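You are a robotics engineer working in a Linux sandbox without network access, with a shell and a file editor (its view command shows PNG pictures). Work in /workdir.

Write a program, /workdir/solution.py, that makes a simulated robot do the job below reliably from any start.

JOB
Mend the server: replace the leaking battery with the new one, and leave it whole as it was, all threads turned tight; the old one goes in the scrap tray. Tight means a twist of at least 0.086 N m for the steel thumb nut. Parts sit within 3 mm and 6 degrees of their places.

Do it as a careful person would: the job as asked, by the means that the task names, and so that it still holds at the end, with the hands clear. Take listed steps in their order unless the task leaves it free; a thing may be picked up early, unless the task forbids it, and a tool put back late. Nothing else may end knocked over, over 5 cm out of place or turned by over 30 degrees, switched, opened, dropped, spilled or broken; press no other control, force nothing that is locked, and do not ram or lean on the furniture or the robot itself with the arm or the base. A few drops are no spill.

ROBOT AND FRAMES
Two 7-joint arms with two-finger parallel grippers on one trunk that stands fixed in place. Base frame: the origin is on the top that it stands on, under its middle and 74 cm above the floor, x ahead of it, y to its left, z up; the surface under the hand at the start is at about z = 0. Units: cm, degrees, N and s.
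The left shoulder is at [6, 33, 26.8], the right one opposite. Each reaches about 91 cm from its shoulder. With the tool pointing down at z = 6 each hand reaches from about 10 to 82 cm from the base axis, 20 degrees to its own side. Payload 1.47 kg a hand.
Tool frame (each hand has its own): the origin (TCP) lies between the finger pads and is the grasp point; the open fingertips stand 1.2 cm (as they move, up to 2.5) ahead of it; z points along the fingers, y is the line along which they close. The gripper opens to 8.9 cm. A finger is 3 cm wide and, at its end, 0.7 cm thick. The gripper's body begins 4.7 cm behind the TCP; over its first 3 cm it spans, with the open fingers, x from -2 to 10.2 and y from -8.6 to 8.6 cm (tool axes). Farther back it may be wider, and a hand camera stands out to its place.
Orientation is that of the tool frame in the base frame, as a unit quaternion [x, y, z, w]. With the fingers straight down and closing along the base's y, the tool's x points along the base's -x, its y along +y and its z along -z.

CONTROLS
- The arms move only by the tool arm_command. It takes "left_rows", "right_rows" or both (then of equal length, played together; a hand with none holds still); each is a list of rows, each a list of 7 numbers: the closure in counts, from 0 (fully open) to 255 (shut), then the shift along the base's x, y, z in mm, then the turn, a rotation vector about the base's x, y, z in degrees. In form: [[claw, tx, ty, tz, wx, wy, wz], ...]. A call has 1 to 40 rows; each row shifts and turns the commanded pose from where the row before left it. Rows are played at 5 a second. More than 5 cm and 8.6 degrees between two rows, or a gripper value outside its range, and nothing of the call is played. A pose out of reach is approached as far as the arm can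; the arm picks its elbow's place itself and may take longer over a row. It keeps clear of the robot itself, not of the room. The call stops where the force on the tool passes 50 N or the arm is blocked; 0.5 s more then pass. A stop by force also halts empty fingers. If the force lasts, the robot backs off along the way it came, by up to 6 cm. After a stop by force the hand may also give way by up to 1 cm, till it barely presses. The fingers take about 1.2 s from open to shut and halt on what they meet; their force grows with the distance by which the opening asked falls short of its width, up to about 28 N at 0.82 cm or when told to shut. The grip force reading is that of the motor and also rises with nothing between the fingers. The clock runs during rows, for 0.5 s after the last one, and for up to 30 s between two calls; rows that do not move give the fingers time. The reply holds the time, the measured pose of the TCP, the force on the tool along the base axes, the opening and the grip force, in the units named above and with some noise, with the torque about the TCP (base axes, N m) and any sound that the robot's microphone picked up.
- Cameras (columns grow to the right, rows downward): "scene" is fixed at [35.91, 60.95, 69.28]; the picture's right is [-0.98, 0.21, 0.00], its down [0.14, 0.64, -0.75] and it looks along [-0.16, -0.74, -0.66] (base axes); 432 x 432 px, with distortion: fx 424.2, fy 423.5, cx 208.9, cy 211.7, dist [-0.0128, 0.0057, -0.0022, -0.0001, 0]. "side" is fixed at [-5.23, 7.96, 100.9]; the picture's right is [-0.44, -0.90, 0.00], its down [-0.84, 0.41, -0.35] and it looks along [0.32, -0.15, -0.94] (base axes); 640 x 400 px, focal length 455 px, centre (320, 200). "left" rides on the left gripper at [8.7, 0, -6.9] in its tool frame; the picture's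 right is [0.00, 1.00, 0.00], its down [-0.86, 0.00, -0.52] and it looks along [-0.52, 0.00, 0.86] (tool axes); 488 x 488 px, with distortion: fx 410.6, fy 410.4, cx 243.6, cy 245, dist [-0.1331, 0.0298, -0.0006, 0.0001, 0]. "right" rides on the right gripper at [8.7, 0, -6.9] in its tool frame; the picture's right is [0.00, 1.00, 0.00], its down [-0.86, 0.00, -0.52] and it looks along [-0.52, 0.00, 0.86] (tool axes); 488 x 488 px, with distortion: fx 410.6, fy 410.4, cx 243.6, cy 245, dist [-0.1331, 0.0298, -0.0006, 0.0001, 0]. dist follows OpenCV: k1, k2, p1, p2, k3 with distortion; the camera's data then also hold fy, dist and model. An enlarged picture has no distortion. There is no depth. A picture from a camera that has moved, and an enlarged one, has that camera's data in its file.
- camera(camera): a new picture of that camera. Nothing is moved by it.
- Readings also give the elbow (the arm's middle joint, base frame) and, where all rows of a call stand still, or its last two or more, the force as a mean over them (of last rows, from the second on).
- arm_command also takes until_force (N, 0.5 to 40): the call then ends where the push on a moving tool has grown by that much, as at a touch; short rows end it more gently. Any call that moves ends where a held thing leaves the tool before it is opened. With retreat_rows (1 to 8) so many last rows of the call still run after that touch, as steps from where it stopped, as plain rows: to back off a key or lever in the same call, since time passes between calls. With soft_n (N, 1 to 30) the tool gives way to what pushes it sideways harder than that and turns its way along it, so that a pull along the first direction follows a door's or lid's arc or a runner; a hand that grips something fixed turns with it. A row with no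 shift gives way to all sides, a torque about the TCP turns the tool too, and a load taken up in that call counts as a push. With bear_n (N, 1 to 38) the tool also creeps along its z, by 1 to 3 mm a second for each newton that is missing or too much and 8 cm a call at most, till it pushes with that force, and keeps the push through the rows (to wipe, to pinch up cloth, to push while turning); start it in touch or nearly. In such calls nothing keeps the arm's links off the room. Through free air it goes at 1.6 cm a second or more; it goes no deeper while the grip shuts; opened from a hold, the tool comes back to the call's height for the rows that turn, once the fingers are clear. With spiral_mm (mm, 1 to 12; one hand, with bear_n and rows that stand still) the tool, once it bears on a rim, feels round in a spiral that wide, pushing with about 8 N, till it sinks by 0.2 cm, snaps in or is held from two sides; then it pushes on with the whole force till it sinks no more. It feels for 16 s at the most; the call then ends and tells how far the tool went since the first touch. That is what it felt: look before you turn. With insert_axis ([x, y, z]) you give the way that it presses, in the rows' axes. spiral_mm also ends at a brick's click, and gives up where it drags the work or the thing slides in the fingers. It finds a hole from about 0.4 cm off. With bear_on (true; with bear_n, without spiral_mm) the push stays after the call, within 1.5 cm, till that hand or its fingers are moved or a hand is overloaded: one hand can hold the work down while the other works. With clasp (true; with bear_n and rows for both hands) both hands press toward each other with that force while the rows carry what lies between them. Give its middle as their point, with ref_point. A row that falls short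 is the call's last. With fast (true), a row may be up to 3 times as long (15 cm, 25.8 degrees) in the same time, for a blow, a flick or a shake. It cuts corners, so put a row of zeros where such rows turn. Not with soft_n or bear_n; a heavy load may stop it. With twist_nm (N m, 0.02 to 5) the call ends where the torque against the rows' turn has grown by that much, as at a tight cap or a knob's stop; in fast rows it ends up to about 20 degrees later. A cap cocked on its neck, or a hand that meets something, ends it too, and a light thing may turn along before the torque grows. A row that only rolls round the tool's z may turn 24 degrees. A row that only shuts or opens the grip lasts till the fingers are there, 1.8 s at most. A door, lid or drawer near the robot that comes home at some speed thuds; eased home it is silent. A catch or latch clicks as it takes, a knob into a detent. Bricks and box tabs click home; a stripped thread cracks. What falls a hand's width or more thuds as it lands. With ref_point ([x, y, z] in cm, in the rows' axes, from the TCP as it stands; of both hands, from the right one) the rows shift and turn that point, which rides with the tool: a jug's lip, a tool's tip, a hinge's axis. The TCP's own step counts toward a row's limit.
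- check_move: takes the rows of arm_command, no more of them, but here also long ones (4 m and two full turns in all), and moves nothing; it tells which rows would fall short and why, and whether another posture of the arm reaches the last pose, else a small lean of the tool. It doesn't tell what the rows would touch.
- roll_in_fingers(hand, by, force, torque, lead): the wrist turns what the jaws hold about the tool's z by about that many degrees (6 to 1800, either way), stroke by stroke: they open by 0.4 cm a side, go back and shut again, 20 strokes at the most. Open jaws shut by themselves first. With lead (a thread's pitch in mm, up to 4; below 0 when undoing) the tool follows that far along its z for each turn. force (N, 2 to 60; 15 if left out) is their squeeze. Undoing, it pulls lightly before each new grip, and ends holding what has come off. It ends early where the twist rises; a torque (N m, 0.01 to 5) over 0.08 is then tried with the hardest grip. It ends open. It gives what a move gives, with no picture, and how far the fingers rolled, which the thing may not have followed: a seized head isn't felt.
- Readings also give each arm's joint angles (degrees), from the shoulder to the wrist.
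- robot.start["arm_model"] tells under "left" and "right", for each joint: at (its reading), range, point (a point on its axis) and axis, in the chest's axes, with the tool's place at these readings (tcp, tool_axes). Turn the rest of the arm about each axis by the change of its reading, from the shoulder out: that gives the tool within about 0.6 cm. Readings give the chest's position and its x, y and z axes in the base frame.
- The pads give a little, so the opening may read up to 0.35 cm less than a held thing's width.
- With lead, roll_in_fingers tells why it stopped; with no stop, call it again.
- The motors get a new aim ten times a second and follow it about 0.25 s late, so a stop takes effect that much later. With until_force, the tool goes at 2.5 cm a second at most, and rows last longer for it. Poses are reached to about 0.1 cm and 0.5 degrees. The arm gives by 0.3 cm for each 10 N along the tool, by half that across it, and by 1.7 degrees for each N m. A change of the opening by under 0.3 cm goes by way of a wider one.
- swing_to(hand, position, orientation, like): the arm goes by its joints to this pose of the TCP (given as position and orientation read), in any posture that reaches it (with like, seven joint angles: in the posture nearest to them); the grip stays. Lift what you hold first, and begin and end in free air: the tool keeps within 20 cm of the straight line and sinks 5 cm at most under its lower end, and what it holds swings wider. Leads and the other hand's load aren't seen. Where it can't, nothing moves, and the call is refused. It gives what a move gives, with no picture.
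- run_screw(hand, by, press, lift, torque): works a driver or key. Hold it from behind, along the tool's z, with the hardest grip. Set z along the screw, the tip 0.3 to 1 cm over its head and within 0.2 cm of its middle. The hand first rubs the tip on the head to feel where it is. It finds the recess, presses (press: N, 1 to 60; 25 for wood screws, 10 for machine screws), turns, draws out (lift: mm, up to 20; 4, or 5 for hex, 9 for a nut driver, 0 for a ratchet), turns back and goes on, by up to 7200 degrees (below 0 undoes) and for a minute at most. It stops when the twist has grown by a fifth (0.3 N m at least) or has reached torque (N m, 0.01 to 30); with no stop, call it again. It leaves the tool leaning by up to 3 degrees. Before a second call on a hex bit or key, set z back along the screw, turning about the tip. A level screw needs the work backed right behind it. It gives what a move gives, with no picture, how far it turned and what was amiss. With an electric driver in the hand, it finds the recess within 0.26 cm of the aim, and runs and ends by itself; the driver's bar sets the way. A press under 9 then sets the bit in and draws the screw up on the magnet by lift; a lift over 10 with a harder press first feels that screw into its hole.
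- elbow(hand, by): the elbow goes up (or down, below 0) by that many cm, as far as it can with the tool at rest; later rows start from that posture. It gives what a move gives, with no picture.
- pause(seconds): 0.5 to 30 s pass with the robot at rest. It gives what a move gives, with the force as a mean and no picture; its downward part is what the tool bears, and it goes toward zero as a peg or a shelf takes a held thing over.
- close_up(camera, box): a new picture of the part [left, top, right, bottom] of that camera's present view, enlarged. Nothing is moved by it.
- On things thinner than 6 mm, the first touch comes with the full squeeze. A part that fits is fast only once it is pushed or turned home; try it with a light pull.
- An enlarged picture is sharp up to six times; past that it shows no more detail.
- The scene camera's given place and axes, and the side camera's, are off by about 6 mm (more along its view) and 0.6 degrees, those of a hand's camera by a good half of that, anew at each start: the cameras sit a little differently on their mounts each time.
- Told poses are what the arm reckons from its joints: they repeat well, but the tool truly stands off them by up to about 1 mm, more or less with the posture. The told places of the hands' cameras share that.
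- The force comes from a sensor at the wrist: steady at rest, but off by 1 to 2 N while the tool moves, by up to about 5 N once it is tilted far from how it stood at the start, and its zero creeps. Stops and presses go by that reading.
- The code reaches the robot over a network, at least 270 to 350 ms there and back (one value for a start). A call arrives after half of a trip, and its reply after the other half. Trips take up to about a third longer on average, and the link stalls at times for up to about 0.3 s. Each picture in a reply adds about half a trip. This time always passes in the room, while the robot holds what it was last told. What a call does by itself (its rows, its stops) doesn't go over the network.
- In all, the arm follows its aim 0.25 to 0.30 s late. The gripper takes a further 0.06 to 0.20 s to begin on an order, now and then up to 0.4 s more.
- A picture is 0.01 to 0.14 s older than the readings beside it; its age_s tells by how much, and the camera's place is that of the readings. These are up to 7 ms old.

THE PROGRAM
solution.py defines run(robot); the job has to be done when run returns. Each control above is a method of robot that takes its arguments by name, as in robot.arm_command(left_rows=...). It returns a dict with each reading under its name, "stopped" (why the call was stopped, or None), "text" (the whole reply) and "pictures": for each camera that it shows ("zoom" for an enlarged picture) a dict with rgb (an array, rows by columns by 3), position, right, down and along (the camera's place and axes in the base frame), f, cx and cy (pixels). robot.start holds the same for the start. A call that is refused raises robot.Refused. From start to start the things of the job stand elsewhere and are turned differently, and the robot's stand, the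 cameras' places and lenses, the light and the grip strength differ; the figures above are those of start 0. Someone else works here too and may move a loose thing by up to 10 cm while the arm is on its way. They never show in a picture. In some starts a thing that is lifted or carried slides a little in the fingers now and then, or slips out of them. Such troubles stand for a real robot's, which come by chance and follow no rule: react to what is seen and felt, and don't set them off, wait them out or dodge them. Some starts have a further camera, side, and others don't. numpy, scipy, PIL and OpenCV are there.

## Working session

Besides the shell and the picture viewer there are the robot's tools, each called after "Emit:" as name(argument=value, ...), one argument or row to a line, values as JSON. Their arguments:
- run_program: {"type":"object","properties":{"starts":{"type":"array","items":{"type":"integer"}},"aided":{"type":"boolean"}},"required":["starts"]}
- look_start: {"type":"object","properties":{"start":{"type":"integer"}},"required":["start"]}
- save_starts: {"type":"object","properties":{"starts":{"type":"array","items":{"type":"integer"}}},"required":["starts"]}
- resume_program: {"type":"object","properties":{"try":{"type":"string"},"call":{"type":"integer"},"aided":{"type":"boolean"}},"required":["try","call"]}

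Start 0 reads:
time_s: 0.0
left_position: [31.72, 4.39, 38.97]
left_orientation: [0.0, 1.0, 0.0, 0.0]
left_contact_force: [0.0, 0.0, 0.0]
left_torque: [0.0, 0.0, 0.0]
left_gripper_width: 8.88
left_grasp_force: 0.1
left_joint angles: [43.4, -16.9, 3.7, 107.6, 1.1, 89.3, -133.0]
left_elbow: [3.19, 35.21, 56.38]
right_position: [33.66, -31.73, 38.15]
right_orientation: [0.0, 1.0, 0.0, 0.001]
right_contact_force: [0.0, 0.0, 0.0]
right_torque: [0.0, 0.0, 0.0]
right_gripper_width: 8.88
right_grasp_force: 0.1
right_joint angles: [68.8, -53.7, -34.2, 122.2, -27.9, 104.3, -140.7]
right_elbow: [1.09, -53.69, 47.61]
chest position: [-0.01, -0.01, 26.79]
chest axes: [[1.0, -0.0004, 0.0], [0.0004, 1.0, 0.0], [0.0, 0.0, 1.0]]
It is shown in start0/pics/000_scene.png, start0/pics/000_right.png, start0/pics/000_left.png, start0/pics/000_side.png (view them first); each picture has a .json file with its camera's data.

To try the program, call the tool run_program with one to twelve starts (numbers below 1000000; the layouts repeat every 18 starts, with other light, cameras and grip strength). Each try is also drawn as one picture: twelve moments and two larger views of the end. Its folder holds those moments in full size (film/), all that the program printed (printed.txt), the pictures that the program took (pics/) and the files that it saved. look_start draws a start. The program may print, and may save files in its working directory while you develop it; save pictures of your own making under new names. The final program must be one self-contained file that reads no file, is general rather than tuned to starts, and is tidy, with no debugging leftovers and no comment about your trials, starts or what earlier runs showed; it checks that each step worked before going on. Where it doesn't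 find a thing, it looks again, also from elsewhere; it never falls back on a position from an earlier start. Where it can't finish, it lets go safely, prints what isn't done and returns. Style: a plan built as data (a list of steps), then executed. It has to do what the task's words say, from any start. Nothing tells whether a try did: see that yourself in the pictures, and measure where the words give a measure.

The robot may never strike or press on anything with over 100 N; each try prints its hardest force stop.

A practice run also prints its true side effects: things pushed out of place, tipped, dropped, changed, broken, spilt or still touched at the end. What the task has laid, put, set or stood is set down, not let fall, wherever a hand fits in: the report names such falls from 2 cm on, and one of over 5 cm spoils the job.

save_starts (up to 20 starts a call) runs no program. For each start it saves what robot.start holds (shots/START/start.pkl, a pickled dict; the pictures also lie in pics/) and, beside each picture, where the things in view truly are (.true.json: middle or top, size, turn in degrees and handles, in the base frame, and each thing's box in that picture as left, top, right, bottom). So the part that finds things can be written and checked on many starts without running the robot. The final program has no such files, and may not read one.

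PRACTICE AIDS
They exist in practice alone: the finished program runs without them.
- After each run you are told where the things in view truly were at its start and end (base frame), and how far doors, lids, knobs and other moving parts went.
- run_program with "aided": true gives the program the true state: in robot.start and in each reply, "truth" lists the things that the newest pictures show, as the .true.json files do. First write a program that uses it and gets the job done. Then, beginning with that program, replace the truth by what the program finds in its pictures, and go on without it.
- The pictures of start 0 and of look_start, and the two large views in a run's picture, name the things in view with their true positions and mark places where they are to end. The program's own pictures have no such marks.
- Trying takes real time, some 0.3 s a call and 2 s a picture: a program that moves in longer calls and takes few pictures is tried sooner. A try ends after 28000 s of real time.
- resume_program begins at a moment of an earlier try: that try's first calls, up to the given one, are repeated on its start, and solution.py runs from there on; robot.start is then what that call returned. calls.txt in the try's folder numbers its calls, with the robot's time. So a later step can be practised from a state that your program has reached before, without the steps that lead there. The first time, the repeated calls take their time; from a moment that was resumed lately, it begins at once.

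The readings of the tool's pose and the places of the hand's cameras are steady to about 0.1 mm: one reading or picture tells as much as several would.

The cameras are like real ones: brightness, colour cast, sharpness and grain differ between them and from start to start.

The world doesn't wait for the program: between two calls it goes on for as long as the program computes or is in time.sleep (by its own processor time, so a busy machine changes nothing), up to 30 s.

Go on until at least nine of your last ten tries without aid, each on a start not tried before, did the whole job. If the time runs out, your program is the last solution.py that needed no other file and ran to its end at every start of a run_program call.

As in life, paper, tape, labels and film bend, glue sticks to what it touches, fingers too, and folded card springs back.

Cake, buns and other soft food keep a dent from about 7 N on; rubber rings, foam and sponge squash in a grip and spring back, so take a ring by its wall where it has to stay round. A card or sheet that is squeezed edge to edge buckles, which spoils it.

```bash
cd /workdir; ls -laR . | head -50; nproc; free -g; python3 -V
```

```text
.:
total 16
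drwxr-xr-x  4 agent agent 4096 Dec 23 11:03 .
drwxr-xr-x 22 root  root  4096 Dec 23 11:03 ..
drwxr-xr-x  2 agent agent 4096 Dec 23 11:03 pics
drwxr-xr-x  3 agent agent 4096 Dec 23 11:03 start0

./pics:
total 8
drwxr-xr-x 2 agent agent 4096 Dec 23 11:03 .
drwxr-xr-x 4 agent agent 4096 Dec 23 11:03 ..

./start0:
total 12
drwxr-xr-x 3 agent agent 4096 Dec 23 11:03 .
drwxr-xr-x 4 agent agent 4096 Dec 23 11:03 ..
drwxr-xr-x 2 agent agent 4096 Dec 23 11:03 pics

./start0/pics:
total 1224
drwxr-xr-x 2 agent agent   4096 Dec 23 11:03 .
drwxr-xr-x 3 agent agent   4096 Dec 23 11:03 ..
-rw-r--r-- 1 agent agent    270 Jan  1  1970 000_left.json
-rw-r--r-- 1 agent agent 327644 Jan  1  1970 000_left.png
-rw-r--r-- 1 agent agent    271 Jan  1  1970 000_right.json
-rw-r--r-- 1 agent agent 273729 Jan  1  1970 000_right.png
-rw-r--r-- 1 agent agent    275 Jan  1  1970 000_scene.json
-rw-r--r-- 1 agent agent 258894 Jan  1  1970 000_scene.png
-rw-r--r-- 1 agent agent    193 Jan  1  1970 000_side.json
-rw-r--r-- 1 agent agent 362755 Jan  1  1970 000_side.png
2
               total        used        free      shared  buff/cache   available
Mem:               3           0           3           0           0           3
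Swap:              0           0           0
Python 3.13.15
```

View /workdir/start0/pics/000_scene.png

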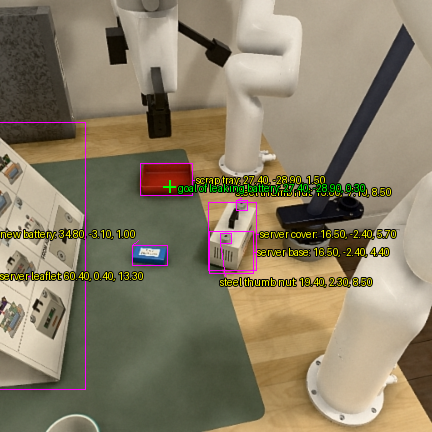

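View /workdir/start0/pics/000_right.png

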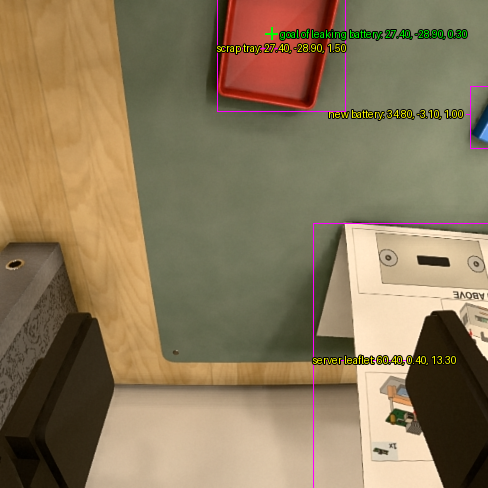

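View /workdir/start0/pics/000_left.png

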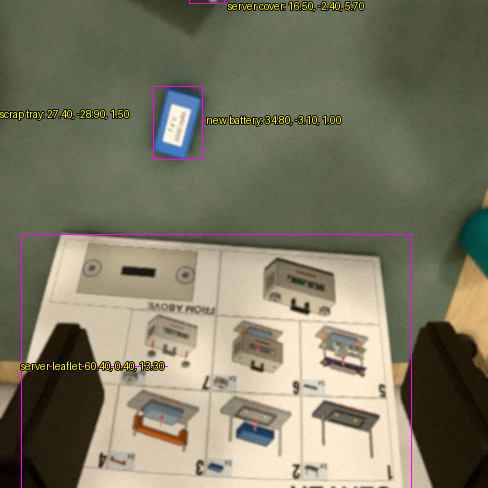

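View /workdir/start0/pics/000_side.png

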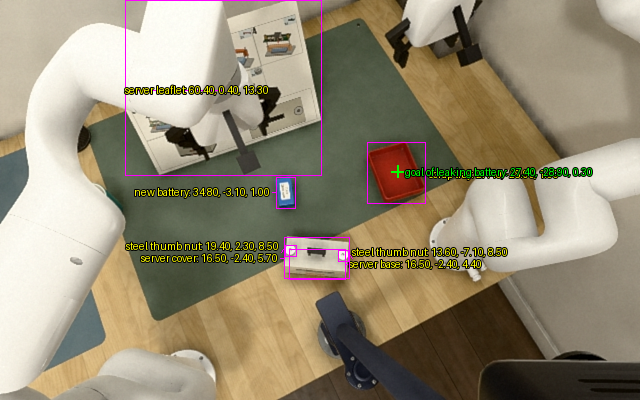

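Emit:
save_starts(
  starts=[0,1,2,3,4,5,6,7,8,9,10,11,12,13,14,15,16,17],
)

```text
shots/0: start.pkl, pics/000_scene.true.json, pics/000_right.true.json, pics/000_left.true.json, pics/000_side.true.json
shots/1: start.pkl, pics/000_scene.true.json, pics/000_right.true.json, pics/000_left.true.json, pics/000_side.true.json
shots/2: start.pkl, pics/000_scene.true.json, pics/000_right.true.json, pics/000_left.true.json, pics/000_side.true.json
shots/3: start.pkl, pics/000_scene.true.json, pics/000_right.true.json, pics/000_left.true.json, pics/000_side.true.json
shots/4: start.pkl, pics/000_scene.true.json, pics/000_right.true.json, pics/000_left.true.json, pics/000_side.true.json
shots/5: start.pkl, pics/000_scene.true.json, pics/000_right.true.json, pics/000_left.true.json, pics/000_side.true.json
shots/6: start.pkl, pics/000_scene.true.json, pics/000_right.true.json, pics/000_left.true.json, pics/000_side.true.json
shots/7: start.pkl, pics/000_scene.true.json, pics/000_right.true.json, pics/000_left.true.json, pics/000_side.true.json
shots/8: start.pkl, pics/000_scene.true.json, pics/000_right.true.json, pics/000_left.true.json, pics/000_side.true.json
shots/9: start.pkl, pics/000_scene.true.json, pics/000_right.true.json, pics/000_left.true.json, pics/000_side.true.json
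shots/10: start.pkl, pics/000_scene.true.json, pics/000_right.true.json, pics/000_left.true.json, pics/000_side.true.json
shots/11: start.pkl, pics/000_scene.true.json, pics/000_right.true.json, pics/000_left.true.json, pics/000_side.true.json
shots/12: start.pkl, pics/000_scene.true.json, pics/000_right.true.json, pics/000_left.true.json, pics/000_side.true.json
shots/13: start.pkl, pics/000_scene.true.json, pics/000_right.true.json, pics/000_left.true.json, pics/000_side.true.json
shots/14: start.pkl, pics/000_scene.true.json, pics/000_right.true.json, pics/000_left.true.json, pics/000_side.true.json
shots/15: start.pkl, pics/000_scene.true.json, pics/000_right.true.json, pics/000_left.true.json, pics/000_side.true.json
shots/16: start.pkl, pics/000_scene.true.json, pics/000_right.true.json, pics/000_left.true.json, pics/000_side.true.json
shots/17: start.pkl, pics/000_scene.true.json, pics/000_right.true.json, pics/000_left.true.json, pics/000_side.true.json
```

```bash
cd /workdir; cat start0/pics/*.json; python3 -c "import cv2, scipy, numpy, PIL; print(cv2.__version__, scipy.__version__, numpy.__version__, PIL.__version__)"; pip list 2>/dev/null
```

```text
{"position": [23.05, 4.31, 45.96], "right": [0.0001, 1.0, 0.0002], "down": [0.8556, -0.0001, 0.5175], "along": [0.5175, 0.0001, -0.8556], "f": 410.6, "cx": 243.6, "cy": 245.0, "fy": 410.4, "dist": [-0.1331, 0.0298, -0.0006, 0.0001, 0], "model": "radial", "age_s": 0.095}{"position": [25.02, -31.76, 45.2], "right": [0.0003, 1.0, 0.0007], "down": [0.8545, -0.0005, 0.5195], "along": [0.5195, 0.0004, -0.8545], "f": 410.6, "cx": 243.6, "cy": 245.0, "fy": 410.4, "dist": [-0.1331, 0.0298, -0.0006, 0.0001, 0], "model": "radial", "age_s": 0.081}{"position": [35.91, 60.95, 69.28], "right": [-0.9774, 0.2113, 0.0], "down":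 [0.1388, 0.6418, -0.7542], "along": [-0.1594, -0.7372, -0.6567], "f": 424.2, "cx": 208.9, "cy": 211.7, "fy": 423.5, "dist": [-0.0128, 0.0057, -0.0022, -0.0001, 0], "model": "radial", "age_s": 0.093}{"position": [-5.23, 7.96, 100.9], "right": [-0.4401, -0.898, 0.0], "down": [-0.8406, 0.412, -0.3516], "along": [0.3157, -0.1547, -0.9362], "f": 454.9, "cx": 320.0, "cy": 200.0, "age_s": 0.093}4.12.0 1.16.1 2.3.5 12.3.0
```

```bash
cd /workdir; cat shots/0/pics/000_side.true.json; echo; python3 -c "
import pickle, json
d=pickle.load(open('shots/0/start.pkl','rb'))
for k,v in d.items():
    if k=='pictures':
        for c,p in v.items(): print(c,{a:(b if a!='rgb' else b.shape) for a,b in p.items()})
    else: print(k, ':', v)
"
```

```text
{"time_s": 0.0, "things": [{"name": "server base", "centre": [16.5, -2.4, 4.4], "size": [13.2, 6.4, 8.7], "yaw": -122.0, "tilt": 0, "foot_top_z": [0.0, 8.7], "box": [289, 249, 345, 279]}, {"name": "new battery", "centre": [34.8, -3.1, 1.0], "size": [7.0, 3.7, 1.9], "yaw": 162.0, "tilt": 0, "foot_top_z": [0.0, 1.9], "box": [276, 177, 295, 208]}, {"name": "server cover", "centre": [16.5, -2.4, 5.7], "size": [13.2, 6.4, 9.4], "yaw": -122.0, "tilt": 0, "foot_top_z": [1.0, 10.5], "box": [284, 237, 349, 278]}, {"name": "steel thumb nut", "centre": [19.4, 2.3, 8.5], "size": [2.1, 2.2, 1.3], "yaw": -122.0, "tilt": 0, "foot_top_z": [7.8, 9.1], "box": [285, 245, 296, 256]}, {"name": "steel thumb nut", "centre": [13.6, -7.1, 8.5], "size": [2.1, 2.2, 1.3], "yaw": -122.0, "tilt": 0, "foot_top_z": [7.8, 9.1], "box": [338, 250, 348, 261]}, {"name": "scrap tray", "top": [27.4, -28.9, 0.3], "size": [12.0, 9.0], "yaw": -9.0}, {"name": "scrap tray", "centre": [27.4, -28.9, 1.5], "size": [13.0, 10.0, 3.0], "yaw": -9.0, "tilt": 0, "foot_top_z": [0.0, 3.0], "box":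 [367, 142, 425, 203]}, {"name": "server leaflet", "centre": [60.4, 0.4, 13.3], "size": [42.0, 19.3, 26.5], "yaw": -95.0, "tilt": 0, "foot_top_z": [0.0, 26.5], "box": [125, 0, 321, 175]}]}
stopped : None
text : time_s: 0.0
left_position: [31.72, 4.39, 38.97]
left_orientation: [0.0, 1.0, 0.0, 0.0]
left_contact_force: [0.0, 0.0, 0.0]
left_torque: [0.0, 0.0, 0.0]
left_gripper_width: 8.88
left_grasp_force: 0.1
left_joint angles: [43.4, -16.9, 3.7, 107.6, 1.1, 89.3, -133.0]
left_elbow: [3.19, 35.21, 56.38]
right_position: [33.66, -31.73, 38.15]
right_orientation: [0.0, 1.0, 0.0, 0.001]
right_contact_force: [0.0, 0.0, 0.0]
right_torque: [0.0, 0.0, 0.0]
right_gripper_width: 8.88
right_grasp_force: 0.1
right_joint angles: [68.8, -53.7, -34.2, 122.2, -27.9, 104.3, -140.7]
right_elbow: [1.09, -53.69, 47.61]
chest position: [-0.01, -0.01, 26.79]
chest axes: [[1.0, -0.0004, 0.0], [0.0004, 1.0, 0.0], [0.0, 0.0, 1.0]]
time_s : 0.0
left_position : [31.72, 4.39, 38.97]
left_orientation : [0.0, 1.0, 0.0, 0.0]
left_contact_force : [0.0, 0.0, 0.0]
left_torque : [0.0, 0.0, 0.0]
left_gripper_width : 8.88
left_grasp_force : 0.1
left_joint angles : [43.4, -16.9, 3.7, 107.6, 1.1, 89.3, -133.0]
left_elbow : [3.19, 35.21, 56.38]
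right_position : [33.66, -31.73, 38.15]
right_orientation : [0.0, 1.0, 0.0, 0.001]
right_contact_force : [0.0, 0.0, 0.0]
right_torque : [0.0, 0.0, 0.0]
right_gripper_width : 8.88
right_grasp_force : 0.1
right_joint angles : [68.8, -53.7, -34.2, 122.2, -27.9, 104.3, -140.7]
right_elbow : [1.09, -53.69, 47.61]
chest position : [-0.01, -0.01, 26.79]
chest axes : [[1.0, -0.0004, 0.0], [0.0004, 1.0, 0.0], [0.0, 0.0, 1.0]]
scene {'position': array([35.91, 60.95, 69.28]), 'right': array([-0.9774,  0.2113,  0.    ]), 'down': array([ 0.1388,  0.6418, -0.7542]), 'along': array([-0.1594, -0.7372, -0.6567]), 'f': 424.2, 'cx': 208.9, 'cy': 211.7, 'fy': 423.5, 'dist': array([-0.0128,  0.0057, -0.0022, -0.0001,  0.    ]), 'model': 'radial', 'age_s': 0.093, 'rgb': (432, 432, 3)}
right {'position': array([ 25.02, -31.76,  45.2 ]), 'right': array([3.e-04, 1.e+00, 7.e-04]), 'down': array([ 8.545e-01, -5.000e-04,  5.195e-01]), 'along': array([ 5.195e-01,  4.000e-04, -8.545e-01]), 'f': 410.6, 'cx': 243.6, 'cy': 245.0, 'fy': 410.4, 'dist': array([-1.331e-01,  2.980e-02, -6.000e-04,  1.000e-04,  0.000e+00]), 'model': 'radial', 'age_s': 0.081, 'rgb': (488, 488, 3)}
left {'position': array([23.05,  4.31, 45.96]), 'right': array([1.e-04, 1.e+00, 2.e-04]), 'down': array([ 8.556e-01, -1.000e-04,  5.175e-01]), 'along': array([ 5.175e-01,  1.000e-04, -8.556e-01]), 'f': 410.6, 'cx': 243.6, 'cy': 245.0, 'fy': 410.4, 'dist': array([-1.331e-01,  2.980e-02, -6.000e-04,  1.000e-04,  0.000e+00]), 'model': 'radial', 'age_s': 0.095, 'rgb': (488, 488, 3)}
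side {'position': array([ -5.23,   7.96, 100.9 ]), 'right': array([-0.4401, -0.898 ,  0.    ]), 'down': array([-0.8406,  0.412 , -0.3516]), 'along': array([ 0.3157, -0.1547, -0.9362]), 'f': 454.9, 'cx': 320.0, 'cy': 200.0, 'age_s': 0.093, 'rgb': (400, 640, 3)}
arm_model : {'left': {'at': [43.43, -16.89, 3.7, 107.61, 1.09, 89.3, -133.03], 'range': [[-175.0, 175.0], [-116.0, 118.0], [-175.0, 175.0], [-3.0, 181.0], [-175.0, 175.0], [-95.0, 178.0], [-175.0, 175.0]], 'point': [[6.0, 33.0, 0.0], [6.0, 33.0, 0.0], [-0.18, 38.85, 28.04], [3.22, 35.16, 29.56], [26.56, 9.96, 36.86], [26.56, 9.96, 36.86], [31.74, 4.41, 27.16]], 'axis': [[0.0, 0.0, -1.0], [0.6875, 0.7262, 0.0], [0.211, -0.1998, -0.9568], [0.7309, 0.6822, 0.0188], [-0.6825, 0.7308, 0.013], [0.7308, 0.6825, -0.0003], [0.0008, -0.0004, 1.0]], 'slides': [False, False, False, False, False, False, False], 'tcp': [31.73, 4.41, 12.18], 'tool_axes': [[-1.0, -0.0001, 0.0008], [-0.0001, 1.0, 0.0004], [-0.0008, 0.0004, -1.0]]}, 'right': {'at': [68.78, -53.7, -34.25, 122.17, -27.93, 104.33, -140.69], 'range': [[-175.0, 175.0], [-116.0, 118.0], [-175.0, 175.0], [-3.0, 181.0], [-175.0, 175.0], [-95.0, 178.0], [-175.0, 175.0]], 'point': [[6.0, -33.0, 0.0], [6.0, -33.0, 0.0], [-2.55, -55.01, 17.35], [1.14, -53.69, 20.85], [27.78, -36.56, 36.0], [27.78, -36.56, 36.0], [33.67, -31.73, 26.31]], 'axis': [[0.0, 0.0, 1.0], [-0.9322, 0.362, 0.0], [-0.2917, -0.7513, 0.5919], [-0.65, 0.6097, 0.4536], [0.7493, 0.6137, 0.2489], [-0.6336, 0.7737, -0.0002], [0.0012, 0.0008, -1.0]], 'slides': [False, False, False, False, False, False, False], 'tcp': [33.69, -31.72, 11.33], 'tool_axes': [[-1.0, -0.0001, -0.0012], [-0.0001, 1.0, 0.0008], [0.0012, 0.0008, -1.0]]}}
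```

```bash
cd /workdir; python3 -c "
import json,glob,pickle
for s in range(18):
    seen={}
    for c in ['side','scene','left','right']:
        try: t=json.load(open(f'shots/{s}/pics/000_{c}.true.json'))
        except Exception as e: continue
        if isinstance(t,dict): t=t.get('things',t)
        for o in t:
            k=(o['name'],str(o.get('middle',o.get('top'))))
            seen[k]={a:b for a,b in o.items() if a not in('box','name')}
    print('--',s)
    for k,v in sorted(seen.items()): print('  ',k[0],v)
"

```

```text
-- 0
   new battery {'centre': [34.8, -3.1, 1.0], 'size': [7.0, 3.7, 1.9], 'yaw': 162.0, 'tilt': 0, 'foot_top_z': [0.0, 1.9]}
   scrap tray {'centre': [27.4, -28.9, 1.5], 'size': [13.0, 10.0, 3.0], 'yaw': -9.0, 'tilt': 0, 'foot_top_z': [0.0, 3.0]}
   scrap tray {'top': [27.4, -28.9, 0.3], 'size': [12.0, 9.0], 'yaw': -9.0}
   server base {'centre': [16.5, -2.4, 4.4], 'size': [13.2, 6.4, 8.7], 'yaw': -122.0, 'tilt': 0, 'foot_top_z': [0.0, 8.7]}
   server cover {'centre': [16.5, -2.4, 5.7], 'size': [13.2, 6.4, 9.4], 'yaw': -122.0, 'tilt': 0, 'foot_top_z': [1.0, 10.5]}
   server leaflet {'centre': [60.4, 0.4, 13.3], 'size': [42.0, 19.3, 26.5], 'yaw': -95.0, 'tilt': 0, 'foot_top_z': [0.0, 26.5]}
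   steel thumb nut {'centre': [13.6, -7.1, 8.5], 'size': [2.1, 2.2, 1.3], 'yaw': -122.0, 'tilt': 0, 'foot_top_z': [7.8, 9.1]}
-- 1
   coffee mug {'centre': [47.1, 57.0, 4.8], 'size': [11.6, 7.8, 9.5], 'yaw': 168.0, 'tilt': 0, 'foot_top_z': [0.0, 9.5], 'handles': [[41.8, 58.1, 5.6]]}
   main board {'centre': [30.1, 20.5, 4.9], 'size': [12.2, 5.6, 2.2], 'yaw': -127.0, 'tilt': 0, 'foot_top_z': [3.8, 6.0]}
   new battery {'centre': [18.3, 11.0, 1.0], 'size': [7.0, 3.7, 1.9], 'yaw': -60.0, 'tilt': 0, 'foot_top_z': [0.0, 1.9]}
   pen pot {'centre': [71.5, 58.0, 4.9], 'size': [8.0, 8.0, 9.8], 'yaw': -90.0, 'tilt': 0, 'foot_top_z': [0.0, 9.8]}
   scrap tray {'top': [16.5, -12.4, 0.3], 'size': [12.0, 9.0], 'yaw': 36.0}
   server base {'centre': [30.1, 20.5, 4.4], 'size': [13.2, 6.4, 8.7], 'yaw': -127.0, 'tilt': 0, 'foot_top_z': [0.0, 8.7]}
   server cover {'centre': [30.1, 20.5, 5.7], 'size': [13.2, 6.4, 9.4], 'yaw': -127.0, 'tilt': 0, 'foot_top_z': [1.0, 10.5]}
   server leaflet {'centre': [54.8, 25.2, 13.3], 'size': [42.0, 19.3, 26.5], 'yaw': -89.0, 'tilt': 0, 'foot_top_z': [0.0, 26.5]}
   steel thumb nut {'centre': [26.8, 16.1, 8.5], 'size': [2.1, 2.2, 1.3], 'yaw': -127.0, 'tilt': 0, 'foot_top_z': [7.8, 9.1]}
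-- 2
   coffee mug {'centre': [47.1, 47.0, 4.8], 'size': [11.6, 7.8, 9.5], 'yaw': 168.0, 'tilt': 0, 'foot_top_z': [0.0, 9.5], 'handles': [[41.8, 48.1, 5.6]]}
   main board {'centre': [17.4, 11.0, 4.9], 'size': [12.2, 5.6, 2.2], 'yaw': -142.0, 'tilt': 0, 'foot_top_z': [3.8, 6.0]}
   new battery {'centre': [30.2, 9.6, 1.0], 'size': [7.0, 3.7, 1.9], 'yaw': -100.0, 'tilt': 0, 'foot_top_z': [0.0, 1.9]}
   scrap tray {'centre': [21.4, -26.1, 1.5], 'size': [13.0, 10.0, 3.0], 'yaw': 31.0, 'tilt': 0, 'foot_top_z': [0.0, 3.0]}
   scrap tray {'top': [21.4, -26.1, 0.3], 'size': [12.0, 9.0], 'yaw': 31.0}
   server base {'centre': [17.4, 11.0, 4.4], 'size': [13.2, 6.4, 8.7], 'yaw': -142.0, 'tilt': 0, 'foot_top_z': [0.0, 8.7]}
   server cover {'centre': [17.4, 11.0, 5.7], 'size': [13.2, 6.4, 9.4], 'yaw': -142.0, 'tilt': 0, 'foot_top_z': [1.0, 10.5]}
   server leaflet {'centre': [56.4, -4.8, 13.3], 'size': [42.0, 19.3, 26.5], 'yaw': -83.0, 'tilt': 0, 'foot_top_z': [0.0, 26.5]}
   steel thumb nut {'centre': [13.1, 7.6, 8.5], 'size': [2.1, 2.2, 1.3], 'yaw': -142.0, 'tilt': 0, 'foot_top_z': [7.8, 9.1]}
-- 3
   coffee mug {'centre': [47.1, 47.0, 4.8], 'size': [11.6, 7.8, 9.5], 'yaw': 168.0, 'tilt': 0, 'foot_top_z': [0.0, 9.5], 'handles': [[41.8, 48.1, 5.6]]}
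   leaking battery {'centre': [31.1, 16.3, 2.0], 'size': [7.0, 3.7, 1.9], 'yaw': -110.0, 'tilt': 0, 'foot_top_z': [1.0, 2.9]}
   main board {'centre': [31.1, 16.3, 4.9], 'size': [12.2, 5.6, 2.2], 'yaw': -110.0, 'tilt': 0, 'foot_top_z': [3.8, 6.0]}
   new battery {'centre': [29.2, 1.0, 1.0], 'size': [7.0, 3.7, 1.9], 'yaw': -53.0, 'tilt': 0, 'foot_top_z': [0.0, 1.9]}
   scrap tray {'centre': [24.9, -24.7, 1.5], 'size': [13.0, 10.0, 3.0], 'yaw': 21.0, 'tilt': 0, 'foot_top_z': [0.0, 3.0]}
   scrap tray {'top': [24.9, -24.7, 0.3], 'size': [12.0, 9.0], 'yaw': 21.0}
   server base {'centre': [31.1, 16.3, 4.4], 'size': [13.2, 6.4, 8.7], 'yaw': -110.0, 'tilt': 0, 'foot_top_z': [0.0, 8.7]}
   server cover {'centre': [31.1, 16.3, 5.7], 'size': [13.2, 6.4, 9.4], 'yaw': -110.0, 'tilt': 0, 'foot_top_z': [1.0, 10.5]}
   server leaflet {'centre': [62.5, -0.3, 13.3], 'size': [42.0, 19.3, 26.5], 'yaw': -91.0, 'tilt': 0, 'foot_top_z': [0.0, 26.5]}
   steel thumb nut {'centre': [29.3, 11.1, 8.5], 'size': [2.1, 2.2, 1.3], 'yaw': -110.0, 'tilt': 0, 'foot_top_z': [7.8, 9.1]}
-- 4
   box file {'centre': [59.5, -75.0, 18.0], 'size': [7.2, 25.5, 36.0], 'yaw': -90.0, 'tilt': 0, 'foot_top_z': [0.0, 36.0]}
   coffee mug {'centre': [42.0, 22.0, 4.8], 'size': [11.6, 7.8, 9.5], 'yaw': 168.0, 'tilt': 0, 'foot_top_z': [0.0, 9.5], 'handles': [[36.8, 23.1, 5.6]]}
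   new battery {'centre': [9.4, -18.7, 1.0], 'size': [7.0, 3.7, 1.9], 'yaw': 9.0, 'tilt': 0, 'foot_top_z': [0.0, 1.9]}
   scrap tray {'centre': [16.6, -48.8, 1.5], 'size': [13.0, 10.0, 3.0], 'yaw': -6.0, 'tilt': 0, 'foot_top_z': [0.0, 3.0]}
   server base {'centre': [26.2, -25.9, 4.4], 'size': [13.2, 6.4, 8.7], 'yaw': -73.0, 'tilt': 0, 'foot_top_z': [0.0, 8.7]}
   server cover {'centre': [26.2, -25.9, 5.7], 'size': [13.2, 6.4, 9.4], 'yaw': -73.0, 'tilt': 0, 'foot_top_z': [1.0, 10.5]}
   server leaflet {'centre': [52.1, -25.6, 13.3], 'size': [42.0, 19.3, 26.5], 'yaw': -106.0, 'tilt': 0, 'foot_top_z': [0.0, 26.5]}
   steel thumb nut {'centre': [27.8, -31.1, 8.5], 'size': [2.1, 2.2, 1.3], 'yaw': -73.0, 'tilt': 0, 'foot_top_z': [7.8, 9.1]}
-- 5
   coffee mug {'centre': [47.0, 52.0, 4.8], 'size': [11.6, 7.8, 9.5], 'yaw': 168.0, 'tilt': 0, 'foot_top_z': [0.0, 9.5], 'handles': [[41.8, 53.1, 5.6]]}
   new battery {'centre': [16.1, -8.8, 1.0], 'size': [7.0, 3.7, 1.9], 'yaw': -55.0, 'tilt': 0, 'foot_top_z': [0.0, 1.9]}
   pen pot {'centre': [71.5, 53.0, 4.9], 'size': [8.0, 8.0, 9.8], 'yaw': -90.0, 'tilt': 0, 'foot_top_z': [0.0, 9.8]}
   scrap tray {'centre': [29.5, 15.4, 1.5], 'size': [13.0, 10.0, 3.0], 'yaw': 135.0, 'tilt': 0, 'foot_top_z': [0.0, 3.0]}
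   scrap tray {'top': [29.5, 15.4, 0.3], 'size': [12.0, 9.0], 'yaw': 135.0}
   server base {'centre': [11.2, 13.3, 4.4], 'size': [13.2, 6.4, 8.7], 'yaw': -120.0, 'tilt': 0, 'foot_top_z': [0.0, 8.7]}
   server cover {'centre': [11.2, 13.3, 5.7], 'size': [13.2, 6.4, 9.4], 'yaw': -120.0, 'tilt': 0, 'foot_top_z': [1.0, 10.5]}
   server leaflet {'centre': [60.9, 3.2, 13.3], 'size': [42.0, 19.3, 26.5], 'yaw': -89.0, 'tilt': 0, 'foot_top_z': [0.0, 26.5]}
   steel thumb nut {'centre': [8.5, 8.5, 8.5], 'size': [2.1, 2.2, 1.3], 'yaw': -120.0, 'tilt': 0, 'foot_top_z': [7.8, 9.1]}
-- 6
   new battery {'centre': [12.0, 6.1, 1.0], 'size': [7.0, 3.7, 1.9], 'yaw': -144.0, 'tilt': 0, 'foot_top_z': [0.0, 1.9]}
   scrap tray {'centre': [22.0, -24.1, 1.5], 'size': [13.0, 10.0, 3.0], 'yaw': -26.0, 'tilt': 0, 'foot_top_z': [0.0, 3.0]}
   scrap tray {'top': [22.0, -24.1, 0.3], 'size': [12.0, 9.0], 'yaw': -26.0}
   server base {'centre': [31.3, 13.9, 4.4], 'size': [13.2, 6.4, 8.7], 'yaw': -50.0, 'tilt': 0, 'foot_top_z': [0.0, 8.7]}
   server cover {'centre': [31.3, 13.9, 5.7], 'size': [13.2, 6.4, 9.4], 'yaw': -50.0, 'tilt': 0, 'foot_top_z': [1.0, 10.5]}
   server leaflet {'centre': [52.5, 3.2, 13.3], 'size': [42.0, 19.3, 26.5], 'yaw': -84.0, 'tilt': 0, 'foot_top_z': [0.0, 26.5]}
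   steel thumb nut {'centre': [34.9, 9.8, 8.5], 'size': [2.1, 2.2, 1.3], 'yaw': -50.0, 'tilt': 0, 'foot_top_z': [7.8, 9.1]}
-- 7
   coffee mug {'centre': [47.1, 52.0, 4.8], 'size': [11.6, 7.8, 9.5], 'yaw': 168.0, 'tilt': 0, 'foot_top_z': [0.0, 9.5], 'handles': [[41.8, 53.1, 5.6]]}
   main board {'centre': [27.2, 17.0, 4.9], 'size': [12.2, 5.6, 2.2], 'yaw': -143.0, 'tilt': 0, 'foot_top_z': [3.8, 6.0]}
   new battery {'centre': [24.7, -2.7, 1.0], 'size': [7.0, 3.7, 1.9], 'yaw': -42.0, 'tilt': 0, 'foot_top_z': [0.0, 1.9]}
   pen pot {'centre': [71.5, 53.0, 4.9], 'size': [8.0, 8.0, 9.8], 'yaw': -90.0, 'tilt': 0, 'foot_top_z': [0.0, 9.8]}
   scrap tray {'top': [16.6, -15.8, 0.3], 'size': [12.0, 9.0], 'yaw': 10.0}
   server base {'centre': [27.2, 17.0, 4.4], 'size': [13.2, 6.4, 8.7], 'yaw': -143.0, 'tilt': 0, 'foot_top_z': [0.0, 8.7]}
   server cover {'centre': [27.2, 17.0, 5.7], 'size': [13.2, 6.4, 9.4], 'yaw': -143.0, 'tilt': 0, 'foot_top_z': [1.0, 10.5]}
   server leaflet {'centre': [51.9, 13.0, 13.3], 'size': [42.0, 19.3, 26.5], 'yaw': -76.0, 'tilt': 0, 'foot_top_z': [0.0, 26.5]}
   steel thumb nut {'centre': [22.8, 13.7, 8.5], 'size': [2.1, 2.2, 1.3], 'yaw': -143.0, 'tilt': 0, 'foot_top_z': [7.8, 9.1]}
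-- 8
   box file {'centre': [64.5, -70.0, 18.0], 'size': [7.2, 25.5, 36.0], 'yaw': -90.0, 'tilt': 0, 'foot_top_z': [0.0, 36.0]}
   coffee mug {'centre': [47.0, 27.0, 4.8], 'size': [11.6, 7.8, 9.5], 'yaw': 168.0, 'tilt': 0, 'foot_top_z': [0.0, 9.5], 'handles': [[41.8, 28.1, 5.6]]}
   leaking battery {'centre': [16.7, -7.3, 2.0], 'size': [7.0, 3.7, 1.9], 'yaw': -168.0, 'tilt': 0, 'foot_top_z': [1.0, 2.9]}
   main board {'centre': [16.7, -7.3, 4.9], 'size': [12.2, 5.6, 2.2], 'yaw': -168.0, 'tilt': 0, 'foot_top_z': [3.8, 6.0]}
   new battery {'centre': [31.2, -13.3, 1.0], 'size': [7.0, 3.7, 1.9], 'yaw': 166.0, 'tilt': 0, 'foot_top_z': [0.0, 1.9]}
   scrap tray {'centre': [28.8, -24.2, 1.5], 'size': [13.0, 10.0, 3.0], 'yaw': -15.0, 'tilt': 0, 'foot_top_z': [0.0, 3.0]}
   scrap tray {'top': [28.8, -24.2, 0.3], 'size': [12.0, 9.0], 'yaw': -15.0}
   server base {'centre': [16.7, -7.3, 4.4], 'size': [13.2, 6.4, 8.7], 'yaw': -168.0, 'tilt': 0, 'foot_top_z': [0.0, 8.7]}
   server cover {'centre': [16.7, -7.3, 5.7], 'size': [13.2, 6.4, 9.4], 'yaw': -168.0, 'tilt': 0, 'foot_top_z': [1.0, 10.5]}
   server leaflet {'centre': [52.9, -15.5, 13.3], 'size': [42.0, 19.3, 26.5], 'yaw': -76.0, 'tilt': 0, 'foot_top_z': [0.0, 26.5]}
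   steel thumb nut {'centre': [11.3, -8.4, 8.5], 'size': [2.1, 2.2, 1.3], 'yaw': -168.0, 'tilt': 0, 'foot_top_z': [7.8, 9.1]}
-- 9
   coffee mug {'centre': [47.0, 57.0, 4.8], 'size': [11.6, 7.8, 9.5], 'yaw': 168.0, 'tilt': 0, 'foot_top_z': [0.0, 9.5], 'handles': [[41.8, 58.1, 5.6]]}
   main board {'centre': [31.7, 22.6, 4.9], 'size': [12.2, 5.6, 2.2], 'yaw': -78.0, 'tilt': 0, 'foot_top_z': [3.8, 6.0]}
   new battery {'centre': [21.7, 9.7, 1.0], 'size': [7.0, 3.7, 1.9], 'yaw': 83.0, 'tilt': 0, 'foot_top_z': [0.0, 1.9]}
   scrap tray {'centre': [16.0, -15.5, 1.5], 'size': [13.0, 10.0, 3.0], 'yaw': -37.0, 'tilt': 0, 'foot_top_z': [0.0, 3.0]}
   scrap tray {'top': [16.0, -15.5, 0.3], 'size': [12.0, 9.0], 'yaw': -37.0}
   server base {'centre': [31.7, 22.6, 4.4], 'size': [13.2, 6.4, 8.7], 'yaw': -78.0, 'tilt': 0, 'foot_top_z': [0.0, 8.7]}
   server cover {'centre': [31.7, 22.6, 5.7], 'size': [13.2, 6.4, 9.4], 'yaw': -78.0, 'tilt': 0, 'foot_top_z': [1.0, 10.5]}
   server leaflet {'centre': [52.6, 15.7, 13.3], 'size': [42.0, 19.3, 26.5], 'yaw': -96.0, 'tilt': 0, 'foot_top_z': [0.0, 26.5]}
   steel thumb nut {'centre': [32.8, 17.2, 8.5], 'size': [2.1, 2.2, 1.3], 'yaw': -78.0, 'tilt': 0, 'foot_top_z': [7.8, 9.1]}
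-- 10
   box file {'centre': [64.5, -70.0, 18.0], 'size': [7.2, 25.5, 36.0], 'yaw': -90.0, 'tilt': 0, 'foot_top_z': [0.0, 36.0]}
   new battery {'centre': [28.4, -9.9, 1.0], 'size': [7.0, 3.7, 1.9], 'yaw': 117.0, 'tilt': 0, 'foot_top_z': [0.0, 1.9]}
   scrap tray {'centre': [24.8, -36.0, 1.5], 'size': [13.0, 10.0, 3.0], 'yaw': -21.0, 'tilt': 0, 'foot_top_z': [0.0, 3.0]}
   scrap tray {'top': [24.8, -36.0, 0.3], 'size': [12.0, 9.0], 'yaw': -21.0}
   server base {'centre': [34.4, -20.3, 4.4], 'size': [13.2, 6.4, 8.7], 'yaw': -11.0, 'tilt': 0, 'foot_top_z': [0.0, 8.7]}
   server cover {'centre': [34.4, -20.3, 5.7], 'size': [13.2, 6.4, 9.4], 'yaw': -11.0, 'tilt': 0, 'foot_top_z': [1.0, 10.5]}
   server leaflet {'centre': [56.5, -16.8, 13.3], 'size': [42.0, 19.3, 26.5], 'yaw': -94.0, 'tilt': 0, 'foot_top_z': [0.0, 26.5]}
   steel thumb nut {'centre': [39.8, -21.3, 8.5], 'size': [2.1, 2.2, 1.3], 'yaw': -11.0, 'tilt': 0, 'foot_top_z': [7.8, 9.1]}
-- 11
   coffee mug {'centre': [47.0, 7.0, 4.8], 'size': [11.6, 7.8, 9.5], 'yaw': 168.0, 'tilt': 0, 'foot_top_z': [0.0, 9.5], 'handles': [[41.8, 8.1, 5.6]]}
   leaking battery {'centre': [21.6, -36.3, 2.0], 'size': [7.0, 3.7, 1.9], 'yaw': -95.0, 'tilt': 0, 'foot_top_z': [1.0, 2.9]}
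   main board {'centre': [21.6, -36.3, 4.9], 'size': [12.2, 5.6, 2.2], 'yaw': -95.0, 'tilt': 0, 'foot_top_z': [3.8, 6.0]}
   new battery {'centre': [9.9, -50.8, 1.0], 'size': [7.0, 3.7, 1.9], 'yaw': 177.0, 'tilt': 0, 'foot_top_z': [0.0, 1.9]}
   scrap tray {'centre': [28.7, -56.6, 1.5], 'size': [13.0, 10.0, 3.0], 'yaw': 9.0, 'tilt': 0, 'foot_top_z': [0.0, 3.0]}
   scrap tray {'top': [28.7, -56.6, 0.3], 'size': [12.0, 9.0], 'yaw': 9.0}
   server base {'centre': [21.6, -36.3, 4.4], 'size': [13.2, 6.4, 8.7], 'yaw': -95.0, 'tilt': 0, 'foot_top_z': [0.0, 8.7]}
   server cover {'centre': [21.6, -36.3, 5.7], 'size': [13.2, 6.4, 9.4], 'yaw': -95.0, 'tilt': 0, 'foot_top_z': [1.0, 10.5]}
   steel thumb nut {'centre': [21.0, -41.8, 8.5], 'size': [2.1, 2.2, 1.3], 'yaw': -95.0, 'tilt': 0, 'foot_top_z': [7.8, 9.1]}
-- 12
   box file {'centre': [64.5, -70.0, 18.0], 'size': [7.2, 25.5, 36.0], 'yaw': -90.0, 'tilt': 0, 'foot_top_z': [0.0, 36.0]}
   coffee mug {'centre': [47.1, 27.0, 4.8], 'size': [11.6, 7.8, 9.5], 'yaw': 168.0, 'tilt': 0, 'foot_top_z': [0.0, 9.5], 'handles': [[41.8, 28.1, 5.6]]}
   new battery {'centre': [30.4, -22.6, 1.0], 'size': [7.0, 3.7, 1.9], 'yaw': 76.0, 'tilt': 0, 'foot_top_z': [0.0, 1.9]}
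   scrap tray {'centre': [23.3, -38.4, 1.5], 'size': [13.0, 10.0, 3.0], 'yaw': -14.0, 'tilt': 0, 'foot_top_z': [0.0, 3.0]}
   scrap tray {'top': [23.3, -38.4, 0.3], 'size': [12.0, 9.0], 'yaw': -14.0}
   server base {'centre': [12.3, -12.7, 4.4], 'size': [13.2, 6.4, 8.7], 'yaw': -58.0, 'tilt': 0, 'foot_top_z': [0.0, 8.7]}
   server cover {'centre': [12.3, -12.7, 5.7], 'size': [13.2, 6.4, 9.4], 'yaw': -58.0, 'tilt': 0, 'foot_top_z': [1.0, 10.5]}
   server leaflet {'centre': [52.7, -17.2, 13.3], 'size': [42.0, 19.3, 26.5], 'yaw': -107.0, 'tilt': 0, 'foot_top_z': [0.0, 26.5]}
   steel thumb nut {'centre': [15.2, -17.4, 8.5], 'size': [2.1, 2.2, 1.3], 'yaw': -58.0, 'tilt': 0, 'foot_top_z': [7.8, 9.1]}
-- 13
   coffee mug {'centre': [47.1, 47.0, 4.8], 'size': [11.6, 7.8, 9.5], 'yaw': 168.0, 'tilt': 0, 'foot_top_z': [0.0, 9.5], 'handles': [[41.8, 48.1, 5.6]]}
   main board {'centre': [36.0, 13.0, 4.9], 'size': [12.2, 5.6, 2.2], 'yaw': -145.0, 'tilt': 0, 'foot_top_z': [3.8, 6.0]}
   new battery {'centre': [27.2, 0.0, 1.0], 'size': [7.0, 3.7, 1.9], 'yaw': 128.0, 'tilt': 0, 'foot_top_z': [0.0, 1.9]}
   scrap tray {'centre': [26.1, -23.1, 1.5], 'size': [13.0, 10.0, 3.0], 'yaw': 11.0, 'tilt': 0, 'foot_top_z': [0.0, 3.0]}
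   scrap tray {'top': [26.1, -23.1, 0.3], 'size': [12.0, 9.0], 'yaw': 11.0}
   server base {'centre': [36.0, 13.0, 4.4], 'size': [13.2, 6.4, 8.7], 'yaw': -145.0, 'tilt': 0, 'foot_top_z': [0.0, 8.7]}
   server cover {'centre': [36.0, 13.0, 5.7], 'size': [13.2, 6.4, 9.4], 'yaw': -145.0, 'tilt': 0, 'foot_top_z': [1.0, 10.5]}
   server leaflet {'centre': [57.4, -5.2, 13.3], 'size': [42.0, 19.3, 26.5], 'yaw': -93.0, 'tilt': 0, 'foot_top_z': [0.0, 26.5]}
   steel thumb nut {'centre': [31.5, 9.9, 8.5], 'size': [2.1, 2.2, 1.3], 'yaw': -145.0, 'tilt': 0, 'foot_top_z': [7.8, 9.1]}
-- 14
   coffee mug {'centre': [47.1, 47.0, 4.8], 'size': [11.6, 7.8, 9.5], 'yaw': 168.0, 'tilt': 0, 'foot_top_z': [0.0, 9.5], 'handles': [[41.8, 48.1, 5.6]]}
   main board {'centre': [24.8, 15.7, 4.9], 'size': [12.2, 5.6, 2.2], 'yaw': -86.0, 'tilt': 0, 'foot_top_z': [3.8, 6.0]}
   new battery {'centre': [34.3, -1.2, 1.0], 'size': [7.0, 3.7, 1.9], 'yaw': 92.0, 'tilt': 0, 'foot_top_z': [0.0, 1.9]}
   scrap tray {'top': [24.1, -24.8, 0.3], 'size': [12.0, 9.0], 'yaw': -27.0}
   server base {'centre': [24.8, 15.7, 4.4], 'size': [13.2, 6.4, 8.7], 'yaw': -86.0, 'tilt': 0, 'foot_top_z': [0.0, 8.7]}
   server cover {'centre': [24.8, 15.7, 5.7], 'size': [13.2, 6.4, 9.4], 'yaw': -86.0, 'tilt': 0, 'foot_top_z': [1.0, 10.5]}
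   server leaflet {'centre': [51.0, 1.6, 13.3], 'size': [42.0, 19.3, 26.5], 'yaw': -92.0, 'tilt': 0, 'foot_top_z': [0.0, 26.5]}
   steel thumb nut {'centre': [25.2, 10.2, 8.5], 'size': [2.1, 2.2, 1.3], 'yaw': -86.0, 'tilt': 0, 'foot_top_z': [7.8, 9.1]}
-- 15
   box file {'centre': [64.5, -80.0, 18.0], 'size': [7.2, 25.5, 36.0], 'yaw': -90.0, 'tilt': 0, 'foot_top_z': [0.0, 36.0]}
   coffee mug {'centre': [47.1, 17.0, 4.8], 'size': [11.6, 7.8, 9.5], 'yaw': 168.0, 'tilt': 0, 'foot_top_z': [0.0, 9.5], 'handles': [[41.8, 18.1, 5.6]]}
   main board {'centre': [22.8, -21.6, 4.9], 'size': [12.2, 5.6, 2.2], 'yaw': -78.0, 'tilt': 0, 'foot_top_z': [3.8, 6.0]}
   new battery {'centre': [21.1, -37.0, 1.0], 'size': [7.0, 3.7, 1.9], 'yaw': -17.0, 'tilt': 0, 'foot_top_z': [0.0, 1.9]}
   pen pot {'centre': [71.5, 18.0, 4.9], 'size': [8.0, 8.0, 9.8], 'yaw': -90.0, 'tilt': 0, 'foot_top_z': [0.0, 9.8]}
   scrap tray {'centre': [14.9, -51.8, 1.5], 'size': [13.0, 10.0, 3.0], 'yaw': -28.0, 'tilt': 0, 'foot_top_z': [0.0, 3.0]}
   scrap tray {'top': [14.9, -51.8, 0.3], 'size': [12.0, 9.0], 'yaw': -28.0}
   server base {'centre': [22.8, -21.6, 4.4], 'size': [13.2, 6.4, 8.7], 'yaw': -78.0, 'tilt': 0, 'foot_top_z': [0.0, 8.7]}
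   server cover {'centre': [22.8, -21.6, 5.7], 'size': [13.2, 6.4, 9.4], 'yaw': -78.0, 'tilt': 0, 'foot_top_z': [1.0, 10.5]}
   server leaflet {'centre': [48.4, -19.3, 13.3], 'size': [42.0, 19.3, 26.5], 'yaw': -102.0, 'tilt': 0, 'foot_top_z': [0.0, 26.5]}
   steel thumb nut {'centre': [24.0, -26.9, 8.5], 'size': [2.1, 2.2, 1.3], 'yaw': -78.0, 'tilt': 0, 'foot_top_z': [7.8, 9.1]}
-- 16
   coffee mug {'centre': [47.1, 42.0, 4.8], 'size': [11.6, 7.8, 9.5], 'yaw': 168.0, 'tilt': 0, 'foot_top_z': [0.0, 9.5], 'handles': [[41.8, 43.1, 5.6]]}
   new battery {'centre': [26.4, -10.0, 1.0], 'size': [7.0, 3.7, 1.9], 'yaw': -95.0, 'tilt': 0, 'foot_top_z': [0.0, 1.9]}
   scrap tray {'centre': [24.4, -24.3, 1.5], 'size': [13.0, 10.0, 3.0], 'yaw': -20.0, 'tilt': 0, 'foot_top_z': [0.0, 3.0]}
   scrap tray {'top': [24.4, -24.3, 0.3], 'size': [12.0, 9.0], 'yaw': -20.0}
   server base {'centre': [16.7, 0.5, 4.4], 'size': [13.2, 6.4, 8.7], 'yaw': -106.0, 'tilt': 0, 'foot_top_z': [0.0, 8.7]}
   server cover {'centre': [16.7, 0.5, 5.7], 'size': [13.2, 6.4, 9.4], 'yaw': -106.0, 'tilt': 0, 'foot_top_z': [1.0, 10.5]}
   server leaflet {'centre': [56.3, -12.2, 13.3], 'size': [42.0, 19.3, 26.5], 'yaw': -99.0, 'tilt': 0, 'foot_top_z': [0.0, 26.5]}
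   steel thumb nut {'centre': [15.2, -4.8, 8.5], 'size': [2.1, 2.2, 1.3], 'yaw': -106.0, 'tilt': 0, 'foot_top_z': [7.8, 9.1]}
-- 17
   coffee mug {'centre': [47.1, 57.0, 4.8], 'size': [11.6, 7.8, 9.5], 'yaw': 168.0, 'tilt': 0, 'foot_top_z': [0.0, 9.5], 'handles': [[41.8, 58.1, 5.6]]}
   new battery {'centre': [30.0, 3.0, 1.0], 'size': [7.0, 3.7, 1.9], 'yaw': 116.0, 'tilt': 0, 'foot_top_z': [0.0, 1.9]}
   scrap tray {'centre': [18.2, -14.8, 1.5], 'size': [13.0, 10.0, 3.0], 'yaw': -36.0, 'tilt': 0, 'foot_top_z': [0.0, 3.0]}
   scrap tray {'top': [18.2, -14.8, 0.3], 'size': [12.0, 9.0], 'yaw': -36.0}
   server base {'centre': [24.7, 24.0, 4.4], 'size': [13.2, 6.4, 8.7], 'yaw': -63.0, 'tilt': 0, 'foot_top_z': [0.0, 8.7]}
   server cover {'centre': [24.7, 24.0, 5.7], 'size': [13.2, 6.4, 9.4], 'yaw': -63.0, 'tilt': 0, 'foot_top_z': [1.0, 10.5]}
   server leaflet {'centre': [61.4, 19.2, 13.3], 'size': [42.0, 19.3, 26.5], 'yaw': -93.0, 'tilt': 0, 'foot_top_z': [0.0, 26.5]}
   steel thumb nut {'centre': [27.2, 19.1, 8.5], 'size': [2.1, 2.2, 1.3], 'yaw': -63.0, 'tilt': 0, 'foot_top_z': [7.8, 9.1]}
```

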